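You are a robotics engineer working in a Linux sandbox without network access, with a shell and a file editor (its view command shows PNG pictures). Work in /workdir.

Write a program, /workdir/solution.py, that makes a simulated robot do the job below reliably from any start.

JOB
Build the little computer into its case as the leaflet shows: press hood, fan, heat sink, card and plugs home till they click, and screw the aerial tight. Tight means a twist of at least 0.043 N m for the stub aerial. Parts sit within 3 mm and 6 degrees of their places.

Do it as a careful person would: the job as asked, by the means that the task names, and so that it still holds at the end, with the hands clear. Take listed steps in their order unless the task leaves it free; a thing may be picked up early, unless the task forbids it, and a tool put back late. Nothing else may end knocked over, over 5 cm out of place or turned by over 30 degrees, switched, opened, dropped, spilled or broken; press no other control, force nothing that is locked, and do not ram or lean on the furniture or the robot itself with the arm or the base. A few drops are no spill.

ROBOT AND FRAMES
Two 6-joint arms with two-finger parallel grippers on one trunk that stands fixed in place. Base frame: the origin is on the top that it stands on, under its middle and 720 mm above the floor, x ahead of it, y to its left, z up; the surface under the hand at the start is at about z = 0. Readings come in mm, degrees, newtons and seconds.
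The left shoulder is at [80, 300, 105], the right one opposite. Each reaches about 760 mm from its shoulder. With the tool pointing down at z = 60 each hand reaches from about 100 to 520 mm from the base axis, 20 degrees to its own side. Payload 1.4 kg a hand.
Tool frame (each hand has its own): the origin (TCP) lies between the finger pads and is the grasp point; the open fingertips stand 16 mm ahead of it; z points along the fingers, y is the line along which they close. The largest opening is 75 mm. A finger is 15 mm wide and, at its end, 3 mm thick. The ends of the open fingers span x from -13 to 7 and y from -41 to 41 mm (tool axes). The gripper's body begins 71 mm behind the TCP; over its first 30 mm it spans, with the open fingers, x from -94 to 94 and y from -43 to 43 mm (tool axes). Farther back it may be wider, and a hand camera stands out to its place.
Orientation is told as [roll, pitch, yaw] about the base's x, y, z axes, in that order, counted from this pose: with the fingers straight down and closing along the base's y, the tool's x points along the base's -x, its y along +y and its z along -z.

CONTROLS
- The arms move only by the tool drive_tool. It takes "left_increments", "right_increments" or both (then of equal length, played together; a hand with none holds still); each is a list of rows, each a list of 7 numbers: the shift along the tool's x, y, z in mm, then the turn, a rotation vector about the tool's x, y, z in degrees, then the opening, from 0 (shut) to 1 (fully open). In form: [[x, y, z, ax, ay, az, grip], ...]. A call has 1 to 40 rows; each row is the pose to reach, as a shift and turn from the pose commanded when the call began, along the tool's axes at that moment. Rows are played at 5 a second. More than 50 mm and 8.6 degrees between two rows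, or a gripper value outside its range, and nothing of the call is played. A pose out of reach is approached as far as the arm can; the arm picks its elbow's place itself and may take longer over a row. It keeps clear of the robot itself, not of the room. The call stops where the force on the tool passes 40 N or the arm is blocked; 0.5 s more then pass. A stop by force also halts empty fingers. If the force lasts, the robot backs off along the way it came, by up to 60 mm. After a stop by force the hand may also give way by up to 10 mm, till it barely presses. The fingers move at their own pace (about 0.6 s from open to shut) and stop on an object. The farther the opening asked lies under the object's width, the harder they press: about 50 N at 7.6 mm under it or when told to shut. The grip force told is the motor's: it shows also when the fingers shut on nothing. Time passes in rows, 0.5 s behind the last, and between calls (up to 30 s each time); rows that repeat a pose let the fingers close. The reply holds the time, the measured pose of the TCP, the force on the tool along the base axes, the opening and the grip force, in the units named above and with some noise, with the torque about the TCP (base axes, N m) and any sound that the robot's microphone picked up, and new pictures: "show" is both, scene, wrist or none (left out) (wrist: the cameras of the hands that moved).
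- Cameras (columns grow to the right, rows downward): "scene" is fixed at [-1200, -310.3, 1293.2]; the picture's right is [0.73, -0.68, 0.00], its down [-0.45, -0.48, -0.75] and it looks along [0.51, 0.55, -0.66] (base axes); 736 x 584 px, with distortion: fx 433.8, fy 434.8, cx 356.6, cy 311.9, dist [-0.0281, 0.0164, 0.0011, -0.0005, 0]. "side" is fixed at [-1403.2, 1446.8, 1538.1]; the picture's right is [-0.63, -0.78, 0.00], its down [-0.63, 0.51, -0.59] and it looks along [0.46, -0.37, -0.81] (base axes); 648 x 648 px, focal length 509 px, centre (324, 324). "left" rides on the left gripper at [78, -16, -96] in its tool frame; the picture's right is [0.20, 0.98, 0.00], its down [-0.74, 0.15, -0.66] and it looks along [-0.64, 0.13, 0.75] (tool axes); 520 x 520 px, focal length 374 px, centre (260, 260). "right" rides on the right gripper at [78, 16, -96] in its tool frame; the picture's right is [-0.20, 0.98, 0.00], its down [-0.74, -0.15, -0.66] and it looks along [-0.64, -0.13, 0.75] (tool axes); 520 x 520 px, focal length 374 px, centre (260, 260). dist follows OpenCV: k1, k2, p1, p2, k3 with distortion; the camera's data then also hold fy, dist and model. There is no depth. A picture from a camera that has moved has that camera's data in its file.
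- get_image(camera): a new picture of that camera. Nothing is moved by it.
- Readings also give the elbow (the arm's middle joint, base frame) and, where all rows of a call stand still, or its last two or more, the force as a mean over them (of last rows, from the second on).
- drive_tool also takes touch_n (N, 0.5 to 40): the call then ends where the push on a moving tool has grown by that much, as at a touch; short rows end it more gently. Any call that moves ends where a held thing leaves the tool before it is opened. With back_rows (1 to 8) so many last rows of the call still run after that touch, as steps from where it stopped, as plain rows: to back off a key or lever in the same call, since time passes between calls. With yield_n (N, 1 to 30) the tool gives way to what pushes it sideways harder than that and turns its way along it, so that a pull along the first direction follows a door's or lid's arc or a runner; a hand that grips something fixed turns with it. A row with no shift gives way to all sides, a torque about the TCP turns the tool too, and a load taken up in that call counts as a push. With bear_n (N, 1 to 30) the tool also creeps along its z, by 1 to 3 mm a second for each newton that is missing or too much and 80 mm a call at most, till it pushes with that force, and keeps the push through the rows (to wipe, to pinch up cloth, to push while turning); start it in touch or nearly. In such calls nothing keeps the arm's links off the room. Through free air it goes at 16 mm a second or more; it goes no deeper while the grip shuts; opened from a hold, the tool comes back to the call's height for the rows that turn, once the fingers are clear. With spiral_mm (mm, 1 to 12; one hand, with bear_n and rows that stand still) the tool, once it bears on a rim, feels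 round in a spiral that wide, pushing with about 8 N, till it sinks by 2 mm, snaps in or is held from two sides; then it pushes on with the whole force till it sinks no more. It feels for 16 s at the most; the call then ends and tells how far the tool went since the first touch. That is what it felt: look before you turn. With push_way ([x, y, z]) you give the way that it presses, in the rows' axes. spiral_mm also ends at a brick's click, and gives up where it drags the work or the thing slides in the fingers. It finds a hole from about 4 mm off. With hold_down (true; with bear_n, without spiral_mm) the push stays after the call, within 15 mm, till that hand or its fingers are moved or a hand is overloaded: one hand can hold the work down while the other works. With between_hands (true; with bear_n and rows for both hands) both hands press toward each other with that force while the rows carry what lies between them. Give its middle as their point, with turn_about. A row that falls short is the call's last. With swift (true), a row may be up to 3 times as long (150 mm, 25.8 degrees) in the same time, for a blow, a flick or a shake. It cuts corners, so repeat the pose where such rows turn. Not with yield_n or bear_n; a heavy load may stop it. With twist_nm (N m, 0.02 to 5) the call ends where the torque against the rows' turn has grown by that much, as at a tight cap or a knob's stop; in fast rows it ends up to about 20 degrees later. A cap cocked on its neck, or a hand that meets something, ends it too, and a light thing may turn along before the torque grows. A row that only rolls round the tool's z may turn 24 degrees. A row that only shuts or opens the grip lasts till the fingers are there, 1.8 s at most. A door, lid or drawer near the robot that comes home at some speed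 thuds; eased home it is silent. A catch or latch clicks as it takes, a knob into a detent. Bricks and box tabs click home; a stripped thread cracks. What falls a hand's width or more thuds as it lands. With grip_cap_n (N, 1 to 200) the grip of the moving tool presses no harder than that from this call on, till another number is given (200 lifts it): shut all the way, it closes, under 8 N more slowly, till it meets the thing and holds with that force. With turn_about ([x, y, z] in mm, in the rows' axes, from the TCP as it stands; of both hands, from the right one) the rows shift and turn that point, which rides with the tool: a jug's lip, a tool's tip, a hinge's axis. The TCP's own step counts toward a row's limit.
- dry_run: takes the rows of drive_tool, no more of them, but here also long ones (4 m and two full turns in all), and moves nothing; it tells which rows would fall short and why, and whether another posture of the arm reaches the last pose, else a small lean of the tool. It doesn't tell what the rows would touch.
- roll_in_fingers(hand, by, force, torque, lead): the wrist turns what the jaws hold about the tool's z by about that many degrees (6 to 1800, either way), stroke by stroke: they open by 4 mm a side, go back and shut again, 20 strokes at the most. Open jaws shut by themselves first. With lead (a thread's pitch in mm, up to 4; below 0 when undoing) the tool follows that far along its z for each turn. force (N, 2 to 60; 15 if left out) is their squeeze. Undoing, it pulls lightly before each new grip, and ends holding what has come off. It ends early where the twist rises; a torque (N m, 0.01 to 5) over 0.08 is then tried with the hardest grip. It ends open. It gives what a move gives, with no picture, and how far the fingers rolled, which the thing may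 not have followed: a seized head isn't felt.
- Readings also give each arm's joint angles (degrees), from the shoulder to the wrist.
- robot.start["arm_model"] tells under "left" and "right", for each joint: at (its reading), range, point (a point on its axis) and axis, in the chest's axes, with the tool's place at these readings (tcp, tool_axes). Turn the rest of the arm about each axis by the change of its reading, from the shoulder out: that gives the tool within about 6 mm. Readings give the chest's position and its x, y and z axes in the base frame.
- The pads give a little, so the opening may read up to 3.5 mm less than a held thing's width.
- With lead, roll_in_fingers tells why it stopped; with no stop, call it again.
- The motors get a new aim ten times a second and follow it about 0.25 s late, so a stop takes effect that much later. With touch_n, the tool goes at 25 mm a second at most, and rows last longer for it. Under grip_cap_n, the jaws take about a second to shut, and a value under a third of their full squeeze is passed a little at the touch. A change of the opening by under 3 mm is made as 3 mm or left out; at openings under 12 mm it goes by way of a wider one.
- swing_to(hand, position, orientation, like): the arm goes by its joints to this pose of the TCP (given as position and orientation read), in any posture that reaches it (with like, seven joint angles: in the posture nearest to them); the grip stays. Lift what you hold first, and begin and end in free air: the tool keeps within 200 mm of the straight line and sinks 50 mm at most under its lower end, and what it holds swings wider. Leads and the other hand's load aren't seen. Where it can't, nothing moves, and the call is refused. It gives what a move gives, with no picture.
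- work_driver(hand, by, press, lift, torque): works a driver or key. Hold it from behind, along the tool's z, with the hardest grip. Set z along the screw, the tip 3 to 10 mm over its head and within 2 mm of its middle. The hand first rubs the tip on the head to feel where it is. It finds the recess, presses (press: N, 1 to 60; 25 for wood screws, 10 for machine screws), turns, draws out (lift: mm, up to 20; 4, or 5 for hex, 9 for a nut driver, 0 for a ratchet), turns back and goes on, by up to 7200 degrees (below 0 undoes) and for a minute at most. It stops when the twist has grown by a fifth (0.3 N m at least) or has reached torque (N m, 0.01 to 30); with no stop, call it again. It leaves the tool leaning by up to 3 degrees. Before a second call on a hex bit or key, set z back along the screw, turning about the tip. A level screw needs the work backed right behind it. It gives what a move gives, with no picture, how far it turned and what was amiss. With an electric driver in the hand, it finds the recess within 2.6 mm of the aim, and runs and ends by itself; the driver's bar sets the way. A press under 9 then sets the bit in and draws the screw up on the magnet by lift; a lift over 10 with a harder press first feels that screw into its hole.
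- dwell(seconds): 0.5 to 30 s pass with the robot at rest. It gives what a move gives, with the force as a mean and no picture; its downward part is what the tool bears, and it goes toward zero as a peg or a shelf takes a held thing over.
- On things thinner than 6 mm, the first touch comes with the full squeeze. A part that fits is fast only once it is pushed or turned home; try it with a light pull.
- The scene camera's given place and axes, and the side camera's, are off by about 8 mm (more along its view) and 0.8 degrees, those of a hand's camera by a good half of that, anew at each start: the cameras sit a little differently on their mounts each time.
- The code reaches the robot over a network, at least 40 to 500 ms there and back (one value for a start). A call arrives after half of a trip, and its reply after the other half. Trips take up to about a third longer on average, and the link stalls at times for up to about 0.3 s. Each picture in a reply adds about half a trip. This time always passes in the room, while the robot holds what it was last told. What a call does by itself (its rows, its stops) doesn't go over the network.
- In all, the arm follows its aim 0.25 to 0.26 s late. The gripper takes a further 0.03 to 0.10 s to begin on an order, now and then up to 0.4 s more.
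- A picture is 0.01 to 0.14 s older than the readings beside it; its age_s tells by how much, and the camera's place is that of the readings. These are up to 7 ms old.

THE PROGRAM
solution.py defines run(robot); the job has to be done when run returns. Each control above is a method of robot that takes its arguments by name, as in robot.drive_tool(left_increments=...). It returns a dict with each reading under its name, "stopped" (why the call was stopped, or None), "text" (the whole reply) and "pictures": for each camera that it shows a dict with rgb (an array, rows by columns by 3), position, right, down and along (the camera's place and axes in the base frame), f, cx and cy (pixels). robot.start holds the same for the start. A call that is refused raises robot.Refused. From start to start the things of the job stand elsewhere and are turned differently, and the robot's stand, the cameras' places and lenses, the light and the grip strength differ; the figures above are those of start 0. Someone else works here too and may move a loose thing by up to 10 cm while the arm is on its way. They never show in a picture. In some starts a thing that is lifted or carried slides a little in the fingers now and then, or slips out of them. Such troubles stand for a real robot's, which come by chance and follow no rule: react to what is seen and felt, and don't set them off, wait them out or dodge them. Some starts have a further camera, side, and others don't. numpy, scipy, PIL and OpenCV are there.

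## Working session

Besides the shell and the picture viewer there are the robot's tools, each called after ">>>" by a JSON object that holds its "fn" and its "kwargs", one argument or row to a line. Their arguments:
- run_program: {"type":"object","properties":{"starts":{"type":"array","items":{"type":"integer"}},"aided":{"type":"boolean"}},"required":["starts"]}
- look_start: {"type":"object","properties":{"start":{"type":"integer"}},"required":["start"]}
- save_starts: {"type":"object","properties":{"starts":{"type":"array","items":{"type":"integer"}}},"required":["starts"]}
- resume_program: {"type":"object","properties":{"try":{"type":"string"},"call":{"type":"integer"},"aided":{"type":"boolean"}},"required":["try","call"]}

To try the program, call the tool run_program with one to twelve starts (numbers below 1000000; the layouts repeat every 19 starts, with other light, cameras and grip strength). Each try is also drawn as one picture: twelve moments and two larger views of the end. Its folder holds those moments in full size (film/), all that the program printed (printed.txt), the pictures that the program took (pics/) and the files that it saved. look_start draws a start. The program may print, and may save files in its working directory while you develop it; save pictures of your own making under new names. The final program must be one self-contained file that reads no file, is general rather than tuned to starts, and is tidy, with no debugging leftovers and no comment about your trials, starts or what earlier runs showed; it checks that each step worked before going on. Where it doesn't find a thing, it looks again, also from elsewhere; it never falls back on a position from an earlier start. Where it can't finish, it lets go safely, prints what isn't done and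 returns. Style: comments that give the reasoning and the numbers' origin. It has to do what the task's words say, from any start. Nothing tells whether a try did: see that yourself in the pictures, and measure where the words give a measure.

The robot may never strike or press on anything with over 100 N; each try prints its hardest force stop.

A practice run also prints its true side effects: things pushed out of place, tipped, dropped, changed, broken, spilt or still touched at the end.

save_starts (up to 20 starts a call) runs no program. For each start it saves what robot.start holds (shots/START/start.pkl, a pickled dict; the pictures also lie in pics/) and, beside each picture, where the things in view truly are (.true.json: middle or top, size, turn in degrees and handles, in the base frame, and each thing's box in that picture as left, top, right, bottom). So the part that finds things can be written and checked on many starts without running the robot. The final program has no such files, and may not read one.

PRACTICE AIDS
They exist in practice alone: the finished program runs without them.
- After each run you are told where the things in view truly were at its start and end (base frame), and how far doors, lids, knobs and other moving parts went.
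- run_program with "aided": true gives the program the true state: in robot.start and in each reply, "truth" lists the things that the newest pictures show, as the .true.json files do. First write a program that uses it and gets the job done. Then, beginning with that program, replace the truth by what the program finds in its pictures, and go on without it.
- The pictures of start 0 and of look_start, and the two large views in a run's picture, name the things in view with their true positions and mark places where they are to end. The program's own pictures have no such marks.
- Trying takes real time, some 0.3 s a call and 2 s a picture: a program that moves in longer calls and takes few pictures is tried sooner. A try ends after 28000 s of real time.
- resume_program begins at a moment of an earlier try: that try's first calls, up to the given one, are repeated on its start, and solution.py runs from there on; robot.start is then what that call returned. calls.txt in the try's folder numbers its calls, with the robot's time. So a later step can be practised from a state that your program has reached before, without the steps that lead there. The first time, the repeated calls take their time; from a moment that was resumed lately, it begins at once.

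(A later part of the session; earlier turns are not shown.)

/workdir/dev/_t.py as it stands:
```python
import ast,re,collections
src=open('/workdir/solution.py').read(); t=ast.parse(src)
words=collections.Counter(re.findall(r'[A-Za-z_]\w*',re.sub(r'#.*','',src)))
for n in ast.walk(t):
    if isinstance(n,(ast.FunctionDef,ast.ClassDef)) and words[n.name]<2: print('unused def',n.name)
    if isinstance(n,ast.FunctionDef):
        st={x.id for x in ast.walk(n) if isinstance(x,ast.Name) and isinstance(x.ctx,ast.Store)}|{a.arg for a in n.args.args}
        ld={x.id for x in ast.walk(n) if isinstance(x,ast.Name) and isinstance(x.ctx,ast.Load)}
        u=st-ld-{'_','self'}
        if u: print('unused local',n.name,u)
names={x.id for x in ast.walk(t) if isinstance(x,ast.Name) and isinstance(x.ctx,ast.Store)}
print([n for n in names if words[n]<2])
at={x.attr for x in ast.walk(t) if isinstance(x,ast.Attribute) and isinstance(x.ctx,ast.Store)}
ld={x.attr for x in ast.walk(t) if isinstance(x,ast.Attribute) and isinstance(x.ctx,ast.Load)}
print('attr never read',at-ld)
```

>>> {"fn": "run_program", "kwargs": {
  "starts": [601,570,582,577],
  "aided": true
}}

```text
start 601: the program ran to its end; ended at 166 s after 105 calls; force stops 0; side effects: none; picture: runs/047_start601/film.png
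truly, at the start (base frame, mm): case base middle [183.0, 33.0, 12.0], turned 178.0 degrees; computer board middle [34.0, 153.0, 9.0], turned 120.0 degrees; heat sink middle [334.0, 50.0, 9.0], turned -85.0 degrees; servo card middle [149.0, -291.0, 13.0], turned 51.0 degrees; case hood middle [326.0, 154.0, 22.0], turned -93.0 degrees; cooling fan middle [128.0, -94.0, 8.0], turned 126.0 degrees; stub aerial middle [291.0, -216.0, 58.0], turned -95.0 degrees; trackball receiver middle [251.0, -210.0, 37.0], turned -95.0 degrees; memory stick middle [256.0, -155.0, 41.0], turned -95.0 degrees; plug holder middle [273.0, -184.0, 11.0], turned -95.0 degrees; trackball ball middle [219.0, -317.0, 25.0], turned -13.0 degrees; small dish middle [219.0, -317.0, 11.0], turned -115.0 degrees; wrist rest middle [257.0, 430.0, 12.0], turned 0.0 degrees; leaflet middle [512.0, -95.0, 118.0], turned -86.0 degrees; small dish middle [182.0, 345.0, 11.0], turned -90.0 degrees; key cap middle [297.0, 520.0, 8.0], turned -90.0 degrees
truly, at the end (base frame, mm): case base middle [183.0, 33.0, 12.0], turned 178.0 degrees; computer board middle [34.0, 153.0, 9.0], turned 120.0 degrees; heat sink middle [334.0, 50.0, 9.0], turned -85.0 degrees; servo card middle [149.0, -291.0, 13.0], turned 51.0 degrees; case hood middle [326.0, 154.0, 22.0], turned -93.0 degrees; cooling fan middle [128.0, -94.0, 8.0], turned 126.0 degrees; stub aerial middle [291.0, -216.0, 58.0], turned -95.0 degrees; trackball receiver middle [251.0, -210.0, 37.0], turned -95.0 degrees; memory stick middle [256.0, -155.0, 41.0], turned -95.0 degrees; trackball ball middle [219.0, -317.0, 25.0], turned -13.0 degrees; small dish middle [219.0, -317.0, 11.0], turned -115.0 degrees; wrist rest middle [257.0,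 430.0, 12.0], turned 0.0 degrees; small dish middle [182.0, 345.0, 11.0], turned -90.0 degrees; plug holder middle [273.0, -184.0, 11.0], turned -95.0 degrees; key cap middle [297.0, 520.0, 8.0], turned -90.0 degrees; key switch middle [237.0, 535.0, 11.0], turned -90.0 degrees
at [-19.   -2.4 139.7  71.   78.4  16.1]
recovered [-23.7 -19.  125.8  81.6  79.4  14.3] [ 177. -306.  115.]
parked [-15.7 -10.2 104.5  80.7  89.    0.3]

start 570: the program ran to its end; ended at 373 s after 303 calls; force stops 0; side effects: none; picture: runs/047_start570/film.png
truly, at the start (base frame, mm): case base middle [347.0, 18.0, 12.0], turned -91.0 degrees; computer board middle [77.0, 140.0, 9.0], turned 129.0 degrees; heat sink middle [415.0, 247.0, 9.0], turned -121.0 degrees; servo card middle [214.0, 29.0, 13.0], turned 20.0 degrees; case hood middle [297.0, 203.0, 22.0], turned 93.0 degrees; cooling fan middle [159.0, -54.0, 8.0], turned -70.0 degrees; stub aerial middle [311.0, -218.0, 58.0], turned -99.0 degrees; trackball receiver middle [272.0, -209.0, 37.0], turned -99.0 degrees; memory stick middle [281.0, -154.0, 41.0], turned -99.0 degrees; wrist rest middle [307.0, 430.0, 12.0], turned 0.0 degrees; plug holder middle [296.0, -185.0, 11.0], turned -99.0 degrees; small dish middle [232.0, 345.0, 11.0], turned -90.0 degrees; trackball ball middle [221.0, -330.0, 25.0], turned 10.0 degrees; small dish middle [221.0, -330.0, 11.0], turned -92.0 degrees; leaflet middle [533.0, -109.0, 118.0], turned -90.0 degrees; key cap middle [347.0, 520.0, 8.0], turned -90.0 degrees
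truly, at the end (base frame, mm): case base middle [347.0, 18.0, 12.0], turned -91.0 degrees; computer board middle [347.0, 18.0, 25.0], turned -91.0 degrees; heat sink middle [339.0, 36.0, 27.0], turned 180.0 degrees; servo card middle [214.0, 29.0, 13.0], turned 20.0 degrees; case hood middle [297.0, 203.0, 22.0], turned 93.0 degrees; cooling fan middle [159.0, -54.0, 8.0], turned -70.0 degrees; stub aerial middle [311.0, -218.0, 58.0], turned -99.0 degrees; trackball receiver middle [272.0, -209.0, 37.0], turned -99.0 degrees; memory stick middle [281.0, -154.0, 41.0], turned -99.0 degrees; trackball ball middle [221.0, -330.0, 25.0], turned 10.0 degrees; small dish middle [221.0, -330.0, 11.0], turned -92.0 degrees; plug holder middle [296.0, -185.0, 11.0], turned -99.0 degrees; leaflet middle [533.0, -109.0, 118.0], turned -90.0 degrees; small dish middle [232.0, 345.0, 11.0], turned -90.0 degrees; wrist rest middle [307.0, 430.0, 12.0], turned 0.0 degrees
plans l-1.5 l-5.7 | retry | wide | Trouble with the board: no hand could take the board where it lay. Trouble with the heat sink: no hand could take the heat sink where it lay. Giving up: stopped for development

start 582: the program ran to its end; ended at 592 s after 625 calls; force stops 0; side effects: none; picture: runs/047_start582/film.png
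truly, at the start (base frame, mm): case base middle [183.0, 33.0, 12.0], turned 178.0 degrees; computer board middle [34.0, 153.0, 9.0], turned 120.0 degrees; heat sink middle [334.0, 50.0, 9.0], turned -85.0 degrees; servo card middle [149.0, -291.0, 13.0], turned 51.0 degrees; case hood middle [326.0, 154.0, 22.0], turned -93.0 degrees; cooling fan middle [128.0, -94.0, 8.0], turned 126.0 degrees; stub aerial middle [291.0, -216.0, 58.0], turned -95.0 degrees; trackball receiver middle [251.0, -210.0, 37.0], turned -95.0 degrees; memory stick middle [256.0, -155.0, 41.0], turned -95.0 degrees; plug holder middle [273.0, -184.0, 11.0], turned -95.0 degrees; trackball ball middle [219.0, -317.0, 25.0], turned -13.0 degrees; small dish middle [219.0, -317.0, 11.0], turned -115.0 degrees; wrist rest middle [257.0, 430.0, 12.0], turned 0.0 degrees; leaflet middle [512.0, -95.0, 118.0], turned -86.0 degrees; small dish middle [182.0, 345.0, 11.0], turned -90.0 degrees; key cap middle [297.0, 520.0, 8.0], turned -90.0 degrees
truly, at the end (base frame, mm): case base middle [183.0, 33.0, 12.0], turned 178.0 degrees; computer board middle [183.0, 32.0, 25.0], turned 177.0 degrees; heat sink middle [202.0, 40.0, 27.0], turned -3.0 degrees; servo card middle [149.0, -291.0, 13.0], turned 51.0 degrees; case hood middle [326.0, 154.0, 22.0], turned -93.0 degrees; cooling fan middle [128.0, -94.0, 8.0], turned 126.0 degrees; stub aerial middle [291.0, -216.0, 58.0], turned -95.0 degrees; trackball receiver middle [251.0, -210.0, 37.0], turned -95.0 degrees; memory stick middle [256.0, -155.0, 41.0], turned -95.0 degrees; wrist rest middle [257.0, 430.0, 12.0], turned 0.0 degrees; small dish middle [182.0, 345.0, 11.0], turned -90.0 degrees; key cap middle [297.0, 520.0, 8.0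], turned -90.0 degrees; plug holder middle [273.0, -184.0, 11.0], turned -95.0 degrees; switch board middle [172.0, 545.0, 7.0], turned -90.0 degrees; key cap middle [297.0, 585.0, 8.0], turned -90.0 degrees; resin ball middle [377.0, 585.0, 33.0], turned -90.0 degrees
plans l0.0 r-5.7 | retry heat heat heat | wide heat base | Trouble with the board: the board is not where it was. Trouble with the board: no hand could take the board where it lay. Trouble with the heat sink: no hand could take the heat sink where it lay. Giving up: stopped for development

start 577: the program ran to its end; ended at 355 s after 324 calls; force stops 0; side effects: none; picture: runs/047_start577/film.png
truly, at the start (base frame, mm): case base middle [276.0, 92.0, 12.0], turned -173.0 degrees; computer board middle [81.0, 111.0, 9.0], turned -52.0 degrees; heat sink middle [408.0, 99.0, 9.0], turned 108.0 degrees; servo card middle [169.0, -56.0, 13.0], turned -117.0 degrees; case hood middle [337.0, 233.0, 22.0], turned 11.0 degrees; cooling fan middle [403.0, -216.0, 8.0], turned -134.0 degrees; stub aerial middle [357.0, -109.0, 58.0], turned -109.0 degrees; trackball receiver middle [320.0, -94.0, 37.0], turned -109.0 degrees; memory stick middle [338.0, -41.0, 41.0], turned -109.0 degrees; trackball ball middle [245.0, -212.0, 25.0], turned 8.0 degrees; small dish middle [245.0, -212.0, 11.0], turned -94.0 degrees; small dish middle [232.0, 395.0, 11.0], turned -90.0 degrees; wrist rest middle [307.0, 480.0, 12.0], turned 0.0 degrees; plug holder middle [348.0, -74.0, 11.0], turned -109.0 degrees; key cap middle [347.0, 570.0, 8.0], turned -90.0 degrees; leaflet middle [578.0, 38.0, 118.0], turned -87.0 degrees
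truly, at the end (base frame, mm): case base middle [276.0, 92.0, 12.0], turned -173.0 degrees; computer board middle [275.0, 92.0, 25.0], turned -173.0 degrees; heat sink middle [292.0, 102.0, 27.0], turned -173.0 degrees; servo card middle [169.0, -56.0, 13.0], turned -117.0 degrees; case hood middle [337.0, 233.0, 22.0], turned 11.0 degrees; cooling fan middle [403.0, -216.0, 8.0], turned -134.0 degrees; stub aerial middle [357.0, -109.0, 58.0], turned -109.0 degrees; trackball receiver middle [320.0, -94.0, 37.0], turned -109.0 degrees; memory stick middle [338.0, -41.0, 41.0], turned -109.0 degrees; plug holder middle [348.0, -74.0, 11.0], turned -109.0 degrees; trackball ball middle [245.0, -212.0, 25.0], turned 8.0 degrees; small dish middle [245.0, -212.0, 11.0], turned -94.0 degrees; leaflet middle [578.0, 38.0, 118.0], turned -87.0 degrees; small dish middle [232.0, 395.0, 11.0], turned -90.0 degrees; wrist rest middle [307.0, 480.0, 12.0], turned 0.0 degrees
plans r-4.5 l-11.1 | retry | wide heat heat | Trouble with the board: no hand could take the board where it lay. Trouble with the heat sink: no hand could take the heat sink where it lay. Giving up: stopped for development
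```

```bash
cd /workdir; for s in 570 577 582; do echo == $s; grep -av '^   see\|^   sight\|^  miss\|^  offset\|^  spot' runs/047_start$s/verbose.txt | cut -c1-200 | head -70; done
```

```text
== 570
STATE 49 surveyed t 70.9 cpu 16.0
SWAY 0.7
DRAG board left 0 [60.  0.  0.]
  hover [  1.23  -0.99 -62.28  -0.68   1.02  -0.52] [ 0.77 -0.25 -0.45  0.61 -0.5   1.18]
  hover [-2.62  0.45  0.94 -0.41  0.51 -0.3 ] [-0.37  1.18 -0.46  0.12  0.16 -0.06]
  hover [-0.08  0.32  0.93  0.09 -0.22  0.11] [-0.02 -0.21  0.32 -0.32  0.03 -0.16]
  down [0.75 0.77 0.47 0.02 0.33 0.02] [-0.22  0.08  0.14 -0.08 -0.16 -0.1 ] [-0.6, 0.2, 1.4]
  relaxed [-0.8, -1.5, 0.8]
Trouble with the board: no hand could take the board where it lay.
SWAY 0.7
PLAN board left 16 0 base -1.5
  hover [ -1.2   -0.41 -62.46   0.48   0.35  -1.43] [ 0.79 -0.08 -0.53  0.13 -0.79  0.89]
  hover [-1.2  -0.18 -0.22  0.75  0.23 -0.37] [ 0.16  0.98 -0.58  0.51 -0.19  0.57]
  down [ 0.66  0.51 -1.16 -0.01  0.38  0.68] [ 0.11  0.02 -0.17  0.35  0.25 -0.32] [-0.5, -0.1, 1.7]
  lifted 15.1 [-0.18  0.4  -0.72  0.3   0.1   0.59] [ 0.12 -1.26  0.5   0.01  0.12 -0.06]
STATE 158 boar_picked t 201.3 cpu 41.3
  DIPPED board [0. 0.] [-0.2 -0.6  1.1 -0.4  0.3  0.3]
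  relaxed [0.2, -0.3, 0.8]
  settled board True [-0.2 -0.7  1.   0.1 -0.3  0.2]
STATE 174 boar_done t 221.5 cpu 43.1
SWAY 0.7
DRAG heat sink left 0 [60.  0.  0.]
  hover [  6.13   1.72 -58.62   0.15   0.43   0.14] [ 0.16 -0.1   0.67 -0.81 -0.05  0.25]
  hover [-1.7  -0.66 -2.28 -0.01 -0.2   0.03] [ 0.1   0.07 -0.63  0.4   0.02  0.05]
  down [-0.58 -0.49 -0.92  0.01 -0.22  0.02] [-0.05 -0.2  -0.04 -0.18  0.01 -0.05] [-0.1, -0.8, 1.9]
  relaxed [2.2, -0.2, 2.5]
Trouble with the heat sink: no hand could take the heat sink where it lay.
SWAY 0.7
PLAN heat sink left 22 0 board -5.7
  hover [  9.76   0.1  -57.08  -0.03   1.29  -1.01] [ 0.05 -0.2   1.   -0.55 -0.33 -0.11]
  hover [ 2.55  0.43 -3.15 -0.11  0.11 -0.27] [-0.08 -0.55  0.21  0.52  0.1   0.16]
  hover [-0.06 -0.03 -0.02 -0.08  0.16  0.01] [ 0.08  0.09 -0.16  0.13  0.15  0.06]
  down [ 0.19  0.04  0.09  0.05  0.08 -0.07] [-0.17  0.04  0.    0.   -0.1  -0.07] [0.2, -0.3, 1.1]
  lifted 21.3 [ 0.1   0.11  0.51 -0.02 -0.12 -0.17] [-0.05  0.99  0.19 -0.43 -0.01  0.03]
STATE 276 heat_picked t 342.6 cpu 66.1
  DIPPED heat sink [0. 0.] [0.2 0.2 0.6 0.1 0.2 0.2]
   [298 drive_tool t=368.3] None ['heard: snap']
  press 20 [0.4, -0.4, 20.5] [-0.2  0.3  0.6 -0.8 -0.7 -0.1]
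  relaxed [-1.6, 0.9, 2.1]
  settled heat sink True [ 0.2  0.4 -0.  -0.1 -0.3  0.3]
STATE 303 heat_done t 373.2 cpu 71.2
Giving up: stopped for development
END 303 373.2 71.207569997
== 577
STATE 49 surveyed t 63.2 cpu 16.1
SWAY 0.7
DRAG board left 0 [-52.  30.   0.]
  hover [  0.27  -1.86 -57.73   1.12  -0.03  -1.11] [ 0.27 -0.51  0.07  0.09 -0.79  0.13]
  hover [ 5.52  0.03  1.97  0.53  0.95 -0.14] [-0.74  0.63  0.02 -0.05  0.98 -0.58]
  hover [-0.22 -0.54  0.78  0.22 -0.06 -0.14] [-0.01  0.15  0.01  0.04 -0.05  0.16]
  down [ 0.06  0.02  0.29  0.2   0.17 -0.17] [ 0.1   0.31 -0.17  0.07  0.21  0.19] [1.1, 0.3, 2.4]
  relaxed [-1.4, -1.9, 0.0]
Trouble with the board: no hand could take the board where it lay.
SWAY 0.7
PLAN board right 25.7 10 base -4.5
  hover [  7.28   5.41 -59.5    0.08   1.69   0.9 ] [ 0.29  0.22 -0.07  0.14 -0.16 -0.  ]
  hover [ 3.85 -3.76  0.41  0.52  0.52  0.05] [-0.24 -0.01  0.27  0.04  0.66 -0.35]
  hover [-1.43 -1.02 -2.14  0.22 -0.24  0.02] [-0.02 -0.05 -0.42  0.21  0.07  0.06]
  down [ 1.81 -0.95 -2.75 -0.05  0.01  0.09] [-0.05 -0.37  0.03  0.32 -0.12  0.01] [-0.2, -0.6, 4.4]
  down [ 1.73 -0.83 -2.66  0.1   0.05  0.04] [-0.16 -0.45  0.08  0.23  0.09  0.05] [1.0, -3.8, 3.2]
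  lifted 24.5 [-1.62 -1.27 -1.73 -0.08  0.07  0.06] [-0.    0.84  0.8  -0.59  0.1   0.24]
STATE 156 boar_picked t 189.5 cpu 46.5
  DIPPED board [0. 0.] [ 0.1  0.3  0.3  0.5 -0.2 -0.2]
  relaxed [-2.7, -4.4, -1.6]
  settled board True [-0.   0.1  0.   0.1  0.1 -0. ]
STATE 184 boar_done t 217.5 cpu 52.2
SWAY 0.7
DRAG heat sink left 0 [30. 52.  0.]
  hover [  1.2   -7.49 -58.61   0.54  -0.46  -0.92] [ 0.16 -0.21  0.46 -0.47 -1.09  0.  ]
  hover [ 2.69  1.4  -1.9  -0.3   0.69 -0.21] [-0.1  -0.02 -0.35  0.14  0.72  0.09]
  hover [ 1.08 -0.57 -0.26  0.3   0.04 -0.03] [-0.15  0.12 -0.24  0.46 -0.01 -0.12]
  down [ 1.49 -0.5  -1.52 -0.08 -0.02 -0.09] [-0.14 -0.05 -0.1   0.16  0.02 -0.04] [2.5, -1.8, 1.5]
  relaxed [1.8, -1.8, 3.1]
Trouble with the heat sink: no hand could take the heat sink where it lay.
SWAY 0.7
PLAN heat sink left 22 10 board -11.1
  hover [  6.82  -1.9  -63.51  -0.1    1.3   -0.98] [ 0.2   0.42 -0.95  0.55  0.21 -0.03]
  hover [ 0.77  1.6  -1.65 -0.27 -0.33 -0.13] [-0.32 -0.32  0.14 -0.15 -0.07 -0.13]
  down [-1.91 -2.15  0.04  0.03 -0.13 -0.09] [ 0.35 -0.08 -0.12  0.02  0.03  0.42] [0.0, 0.5, 2.4]
   WIDE heat sink
  down [-1.88 -1.94  0.09 -0.08 -0.08  0.05] [ 0.03  0.09 -0.13  0.09  0.07 -0.05] [-1.7, 1.0, -1.2]
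   WIDE heat sink
  lifted 21.1 [ 0.59  1.94 -0.43  0.03  0.22 -0.6 ] [0.19 0.97 0.05 0.04 0.09 0.25]
STATE 306 heat_picked t 337.2 cpu 81.6
  DIPPED heat sink [0. 0.] [ 0.2 -0.1  1.  -0.2 -0.3  0.3]
   [319 drive_tool t=351.1] None ['heard: snap']
  press 20 [1.0, -0.9, 22.2] [ 0.   0.2  0.5 -0.4 -0.  -0. ]
  relaxed [0.3, 0.3, 2.0]
  settled heat sink True [ 0.2 -0.2  0.2 -0.3  0.2  0.4]
STATE 324 heat_done t 355.1 cpu 83.5
Giving up: stopped for development
END 324 355.1 83.517613031
== 582
STATE 49 surveyed t 68.3 cpu 16.2
SWAY 0.7
DRAG board left 0 [60.  0.  0.]
  hover [ -1.37   2.39 -60.92  -0.19   1.03   0.16] [-0.94 -0.22  0.01 -0.08 -0.18 -1.04]
Trouble with the board: the board is not where it was.
SWAY 0.7
DRAG board left 0 [60.  0.  0.]
  hover [  0.41   1.67 -58.5   -0.56   0.61   0.65] [ 0.08 -0.38  0.54 -0.22 -0.07 -0.29]
  hover [-1.03  0.94  1.61 -0.68  0.09 -0.23] [ 0.02  0.72  0.04 -0.05  0.39  0.16]
  down [-0.11 -0.49 -0.99  0.23  0.31 -0.25] [-0.06  0.07 -0.21  0.07 -0.38 -0.07] [0.1, -2.6, 0.8]
  relaxed [0.2, 0.2, 0.4]
Trouble with the board: no hand could take the board where it lay.
  examined [29.6 29.6 29.6] [(array([ 18., 132.,   8.]), 0), (array([ 19., 132.,   9.]), 1), (array([ 17., 133.,   8.]), 0)]
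FOUND board [ 18. 132.   8.] 0 -0.1 ([14.0, 132.0, 9.0], 0)
SWAY 0.7
PLAN board left 25.7 0 base 0.0
  hover [ -0.78   0.09 -61.81   0.25   0.97   0.2 ] [-0.16 -0.12 -0.27  0.29 -0.22 -0.22]
  hover [ 0.75  1.34  1.15 -0.28  0.25 -0.21] [-0.06  0.23  0.24 -0.08  0.31  0.12]
  down [ 0.97  0.23 -0.5  -0.3   0.38  0.61] [ 0.38  0.15 -0.17  0.33 -0.12  0.03] [1.8, 0.6, 2.9]
  lifted 24.6 [-0.93 -0.83  0.1   0.01  0.38  0.09] [ 0.04 -0.42  0.09 -0.05 -0.03 -0.16]
STATE 417 boar_picked t 358.7 cpu 99.1
  DIPPED board [0. 0.] [ 0.4 -0.6  1.3 -0.9 -0.2  0.1]
  relaxed [0.6, 1.9, 0.0]
  settled board True [ 0.5 -0.4  0.5 -0.1  0.5  0. ]
STATE 433 boar_done t 378.0 cpu 102.4
SWAY 0.7
DRAG heat sink left 0 [ -0. -60.   0.]
  hover [ 10.19   0.77 -58.25   0.26   0.93   1.19] [ 0.75 -0.61  1.58 -0.65 -0.2   0.11]
  hover [-1.   -1.75 -5.42  0.19 -0.45 -0.27] [ 0.26 -0.26 -0.77  0.63  0.03  0.47]
  hover [-2.03  0.56 -0.22  0.01  0.05 -0.19] [-0.23  0.27 -0.45  0.19 -0.04 -0.06]
  down [-0.49 -1.19 -0.81  0.25 -0.19  0.2 ] [ 0.03 -0.06  0.03 -0.29 -0.04 -0.05] [2.7, -1.4, 1.3]
  relaxed [-1.5, 0.6, 1.2]
Trouble with the heat sink: no hand could take the heat sink where it lay.
SWAY 0.7
PLAN heat sink right 22 0 board -5.7
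  hover [  1.86   1.13 -64.21   2.49  -1.17   0.54] [ 0.65  0.35 -1.57  1.02  0.14  0.33]
  hover [ 3.42 -3.95 -0.38  0.46  0.14  0.12] [-0.3  -0.21  0.06 -0.15  0.43 -0.3 ]
  hover [ 0.51 -1.16 -0.79  0.02 -0.1   0.23] [-0.19  0.05 -0.3   0.16  0.    0.02]
  down [ 0.98 -1.06  0.82 -0.07 -0.08  0.31] [-0.09  0.09  0.05 -0.09 -0.01  0.01] [0.0, 0.3, 2.0]
   WIDE heat sink
  lifted 21.3 [-0.18  0.93  1.04 -0.32  0.34  0.38] [-0.08  0.63  0.55 -0.4   0.04 -0.08]
STATE 538 heat_picked t 503.4 cpu 132.2
   WIDE base
  DIPPED heat sink [0. 0.] [ 0.2 -0.6  3.  -0.7  0.1  0. ]
  press 20 [-0.1, -0.1, 22.7] [-0.1  0.2  0.4  0.1 -0.2 -0. ]
  press 27 [0.2, 1.3, 27.4] [ 0.   0.9  0.4  0.3 -0.2 -0. ]
  press 34 [-0.4, -1.6, 32.6] [ 0.   0.9  0.6  0.3 -0.2 -0. ]
  relaxed [0.6, -0.4, 3.1]
RETRY heat sink
  DIPPED heat sink [0. 0.] [-0.5 -0.1  2.7 -0.3  0.2 -0. ]
  press 20 [-0.4, -1.9, 22.5] [-0.1  0.2  0.1  0.2 -0.3 -0.1]
  press 27 [-0.1, -0.1, 27.6] [-0.   0.8  0.5  0.2 -0.3 -0.1]
  press 34 [-0.6, -1.4, 32.3] [ 0.   0.9  0.6  0.2 -0.4 -0. ]
  relaxed [-0.6, -3.2, 2.2]
RETRY heat sink
  DIPPED heat sink [1. 0.] [-0.6 -1.1  2.6 -0.3  0.3 -0. ]
  press 20 [-0.4, -0.7, 22.7] [-0.1  0.3  0.1  0.2 -0.3 -0. ]
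  press 27 [0.0, -0.7, 26.7] [-0.1  0.9  0.3  0.3 -0.3 -0.1]
  press 34 [-0.2, -0.6, 33.1] [-0.1  1.   0.4  0.3 -0.3 -0.1]
  relaxed [-0.9, -2.7, 2.1]
RETRY heat sink
  DIPPED heat sink [-1.  0.] [-0.3  1.   0.1 -0.1  0.5  0.1]
   [620 drive_tool t=587.4] None ['heard: snap']
  press 20 [0.0, -1.0, 21.2] [-0.1  0.3  0.3 -0.2 -0.3 -0.1]
  relaxed [-0.8, -2.7, 0.3]
  settled heat sink True [-0.2  0.3 -0.7  0.2  0.2  0. ]
STATE 625 heat_done t 591.9 cpu 144.5
Giving up: stopped for development
END 625 591.9 144.532472253
```

```bash
cd /workdir/dev; python build.py final; python _t.py; cd ..; awk 'length>150' solution.py | wc -l; grep -n '#D\|print(\|open(\|import ' solution.py; wc -l solution.py; cp solution.py dev/final_048.py; rm -rf dev/src_048; cp -r src dev/src_048; cat src/p2_vision.py; df -h /workdir | tail -1
```

```text
[]
attr never read set()
0
9:import functools
10:import itertools
11:from dataclasses import dataclass
13:import cv2
14:import numpy as np
15:from scipy.optimize import minimize, nnls
1101:    def is_open(self, side, stops):
1144:                    if self.is_open(side, stops):
2242:                way = next((way for way in ways if self.is_open(side, way)), None)
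2256:                print(f"Trouble with the {part.name}: {trouble}.")
2267:                print(f"While clearing the hands: {trouble}.")
2278:        print(f"Giving up: {trouble}.")
2282:    print("Not done: " + "; ".join(undone) + "." if undone else "Done: all parts are in, and the aerial is tight.")
2282 solution.py


# ---------------------------------------------------------------------------------------------
# Pictures: fitting a shape's edges to those that a picture shows.

class Lens:
    def __init__(self, picture):
        self.focal, self.size = picture["f"], np.array(picture["rgb"].shape[1::-1])
        self.centre = np.array([picture["cx"], picture["cy"]]) - 0.5

    def project(self, points):
        return self.focal * points[..., :2] / points[..., 2:] + self.centre

    def inside(self, points, margin=3):
        pixels = self.project(points)
        return (points[..., 2] > 20) & ((pixels > margin) & (pixels < self.size - 1 - margin)).all(-1)

    def apart(self, shape, at, other_at):
        """How far apart two poses of a shape look, in pixels."""
        return norm(self.project(carry(at, shape.sparse)) - self.project(carry(other_at, shape.sparse))).mean()

    @staticmethod
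    def sample(image, pixels, how=cv2.INTER_LINEAR):
        pixels = pixels.astype(np.float32)
        return cv2.remap(image, pixels[..., 0], pixels[..., 1], how, borderMode=cv2.BORDER_REPLICATE)


class Picture(Lens):
    FAINT = 0.06  # the contrast, as a part of the brightness for each pixel, of an edge that counts half

    def __init__(self, picture):
        super().__init__(picture)
        self.rgb = picture["rgb"]  #D
        self.image = cv2.GaussianBlur(picture["rgb"].astype(np.float32) / 255, (0, 0), 0.6)
        self.gx, self.gy = (cv2.Scharr(self.image, cv2.CV_32F, *way) / 32 for way in ((1, 0), (0, 1)))
        self.light = self.image.mean(2) + 0.08
        self.maps, self.colours = None, {}

    def tint(self):
        """The logarithms of red to green, of blue to green and of brightness, less the table's,
        which takes out the camera's colour cast. The table is the commonest colour near its tan."""
        logs = np.log(self.image + 0.03)
        tint = np.dstack([logs[..., 0] - logs[..., 1], logs[..., 2] - logs[..., 1], logs.mean(2)])
        some, table = tint[::4, ::4].reshape(-1, 3), np.array([0.16, -0.26, 0])
        for width in (0.12, 0.08, 0.05, 0.05):
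            table = np.average(some, 0, np.exp(-0.5 * (norm((some - table)[:, :2]) / width) ** 2) + 1e-12)
        return tint - table.astype(np.float32)

    def likeness(self, colour):
        """How like the colour each pixel is, or one within two pixels of it (0 to 1)."""
        if colour not in self.colours:
            mean, spread = np.array(colour, np.float32)
            self.colours[colour] = cv2.dilate(np.exp(-0.5 * (((self.tint - mean) / spread) ** 2).sum(2)), np.ones((4, 4)))
        return self.colours[colour]

    def bare(self):
        """Where the picture shows nothing but table: roughly its colour, in light or shade, and no
        edge. The leaflets' paper is like that too, but only in patches under 60 pixels wide."""
        plain = np.hypot(norm(self.gx), norm(self.gy)) < self.FAINT * self.light
        tan = norm((cv2.blur(self.tint, (3, 3))[..., :2] - (0.04, -0.04)) / (0.16, 0.17)) < 1
        mask = cv2.morphologyEx(np.uint8(plain & tan), cv2.MORPH_OPEN, np.ones((7, 7)))
        patches = cv2.connectedComponents(mask)[1]
        return np.uint8(np.isin(patches, patches[cv2.distanceTransform(np.pad(mask, 1), cv2.DIST_L2, 3)[1:-1, 1:-1] > 30]))

    def visible(self, shape, at, others):
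        """The edge samples in view, for a shape at this pose to the camera and the others round it."""
        eye = inv(at)[:3, 3]
        to_eye = unit(eye - shape.points)
        a, b = (to_eye * shape.face).sum(1), (to_eye * shape.other_face).sum(1)
        k = np.flatnonzero(np.where(shape.sharp, np.maximum(a, b) > 0.06, a * b < 0) & (shape.weight > 0))
        k = k[self.inside(carry(at, shape.points[k]))]
        k = k[~shape.hides(eye, shape.points[k])]
        for other, other_at, grow in others:
            back = inv(other_at)
            k = k[~other.hides(back[:3, 3], carry(back @ at, shape.points[k]), grow)]
        return k

    def lines(self, shape, at, k):
        """For these samples: place to the camera, pixel, normal in the picture, and weight in pixels."""
        points = carry(at, shape.points[k])
        pixels = self.project(points)
        along = 10 * (self.project(points + 0.1 * shape.way[k] @ at[:3, :3].T) - pixels)
        return points, pixels, unit(along)[:, ::-1] * (-1, 1), norm(along) * shape.length[k] * shape.weight[k]

    def shown(self, shape, at, others):
        """The length of the edges in view, in pixels."""
        return self.lines(shape, at, self.visible(shape, at, others))[3].sum()

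    def match(self, pixels, normals, spread):
        """How far along each normal the likeliest edge lies, and how sure it is (0 to 1)."""
        reach = np.ceil(2.2 * spread + 1)
        offsets = np.arange(-reach, reach + 0.01, 0.5)
        at = pixels[:, None] + offsets[:, None] * normals[:, None]
        gx, gy = (self.sample(g, at, cv2.INTER_CUBIC) for g in (self.gx, self.gy))
        nx, ny = normals.T[..., None, None]
        across, along = norm(gx * nx + gy * ny), norm(gy * nx - gx * ny)[:, 1:-1]
        a, b, c = across[:, :-2], across[:, 1:-1], across[:, 2:]
        peaks = offsets[1:-1] + 0.25 * np.clip((a - c) / np.minimum(a - 2 * b + c, -1e-9), -1, 1)
        contrast = np.maximum(b - 1.2 * along, 0) / self.sample(self.light, at)[:, 1:-1]
        sure = ((b >= a) & (b > c)) * contrast ** 2 / (contrast ** 2 + self.FAINT ** 2)
        merit = sure * (1 + 1.5 * np.minimum(contrast, 0.5)) * np.exp(-0.5 * (peaks / spread) ** 2)
        best = np.arange(len(merit)), merit.argmax(1)
        return peaks[best], sure[best]

    def slopes(self, points, normals, at):
        """How each sample moves along its normal, in pixels, for a small motion of the shape."""
        g = np.c_[normals, -(normals * points[:, :2]).sum(1) / points[:, 2]] * (self.focal / points[:, 2:])
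        return np.c_[g @ at[:3, :3], np.radians(np.cross(points - at[:3, 3], g) @ at[:3, :3])]

    def fit(self, shape, at, prior, cov, others, spreads=(3, 2, 1.4, 1, 1, 0.8)):
        """Pulls the shape onto the picture's edges, within ever narrower bands (pixels)."""
        stiffness = np.linalg.inv(cov)
        for i, spread in enumerate(spreads):
            if i % 3 == 0:
                k = self.visible(shape, at, others)
            if len(k) < 20:
                return NO_FIT
            points, pixels, normals, weight = self.lines(shape, at, k)
            miss, sure = self.match(pixels, normals, spread)
            slopes, pull, d = self.slopes(points, normals, at), stiffness @ diff(at, prior), np.zeros(6)
            for _ in range(3):
                # Blur ties neighbouring pixels together: three of them count as one measurement.
                w = sure * weight / 3 / ((spread / 2) ** 2 + (miss - slopes @ d) ** 2)
                info = slopes.T @ (slopes * w[:, None])
                d = np.linalg.solve(info + stiffness, slopes.T @ (w * miss) + pull)
            at = at @ step(d)
        miss = miss - slopes @ d
        score = np.average(sure * np.exp(-0.5 * (miss / 0.7) ** 2), weights=weight)
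        return Fit(at, float(score), float(weight.sum()), info, slopes.T @ (w * miss))

    def edge_maps(self):
        """For each of 12 directions, how much nearer an edge of it lies than is usual thereabouts."""
        if self.maps is None:
            xx, xy, yy = ((a * b).sum(2) for a, b in ((self.gx, self.gx), (self.gx, self.gy), (self.gy, self.gy)))
            power = np.hypot(xx - yy, 2 * xy)
            sure = power / (power + (1.3 * self.FAINT * self.light) ** 2)
            heading = np.arctan2(2 * xy, xx - yy)
            self.maps = []
            for angle in np.arange(12) * np.pi / 6:
                m = sure * np.maximum(3 * np.cos(heading - np.float32(angle)) - 2, 0)
                m = cv2.GaussianBlur(cv2.dilate(m, np.ones((2, 2))), (0, 0), 1.0)
                self.maps.append(m - 0.7 * cv2.blur(m, (15, 15)))
        return self.maps

    def slide(self, shape, at, cov, k, reach, samples=150):
        """The best match of the edge samples k within reach pixels, and the likeliest pose that gives it."""
        k = k[self.inside(carry(at, shape.points[k]))]
        if len(k) < 20:
            return 0.0, at
        points, pixels, normals, weight = self.lines(shape, at, k)
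        picks = np.searchsorted(np.cumsum(weight), (np.arange(samples) + 0.5) / samples * weight.sum())
        ways = np.round(np.arctan2(normals[picks, 1], normals[picks, 0]) * 12 / np.pi).astype(int) % 12
        maps, votes = self.edge_maps(), np.zeros((2 * reach + 1, 2 * reach + 1), np.float32)
        for (u, v), way in zip(np.round(pixels[picks] + 0.5).astype(int), ways):
            top, left = max(reach - v, 0), max(reach - u, 0)
            patch = maps[way][v - reach + top:v + reach + 1, u - reach + left:u + reach + 1]
            votes[top:top + patch.shape[0], left:left + patch.shape[1]] += patch
        shift = np.array(np.unravel_index(votes.argmax(), votes.shape))[::-1] - reach
        middle = carry(inv(at), points[picks].mean(0))
        goal = self.project(carry(at, middle)) + shift
        for _ in range(3):
            point = carry(at, middle)
            slopes = self.slopes(np.array([point, point]), np.eye(2), at)
            at = at @ step(cov @ slopes.T @ np.linalg.solve(slopes @ cov @ slopes.T, goal - self.project(point)))
        return float(votes.max()) / samples, at

    def search(self, shape, at, cov, others, keep=3):
        """Fits a shape that may be further off than fit reaches: up to 2.5 deviations of cov."""
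        points = carry(at, shape.sparse)
        points = points[self.inside(points)]
        if len(points) < 5:
            return NO_FIT
        root = np.linalg.cholesky(cov)
        moves = np.stack([self.slopes(points, np.tile(way, (len(points), 1)), at) @ root for way in np.eye(2)], 1)
        reach = int(np.clip(3 * np.linalg.norm(moves.mean(0), 2), 4, 70))
        # Sliding covers any shift in the picture. What is left over (mostly turn and size) is
        # tried in steps of 2.5 pixels or more, along the two ways in which it is largest.
        _, sizes, ways = np.linalg.svd((moves - moves.mean(0)).reshape(-1, 6) / np.sqrt(len(points)), False)
        counts = np.minimum(np.floor(sizes[:2] + 0.2), (5, 2))
        strides = 2.5 / np.maximum(counts + 0.5, 1)
        k = self.visible(shape, at, others)
        slid = [self.slide(shape, at @ step(root @ ((mix * strides) @ ways[:2])), cov, k, reach)
                for mix in itertools.product(*(np.arange(-n, n + 1) for n in counts))]
        slid.sort(key=lambda found: -found[0])
        widest = max(3.0, 2.5 * sizes[2], *(strides * sizes[:2]))
        spreads = np.geomspace(widest, 0.8, 4 + round(3 * np.log(widest)))
        return max((self.fit(shape, start, at, cov, others, spreads) for _, start in slid[:keep]), key=lambda fit: fit.score)


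@dataclass
class Fit:
    at: np.ndarray    # the shape's pose to the camera
    score: float      # the part of its visible edges that the picture bears out
    pixels: float     # the length of these edges
    info: np.ndarray  # what the picture alone tells of the pose (inverse covariance) ...
    pull: np.ndarray  # ... and where it would move it (times info)


NO_FIT = Fit(np.eye(4), 0.0, 0.0, np.zeros((6, 6)), np.zeros(6))
/dev/vda        252G   38G   44G  47% /
```

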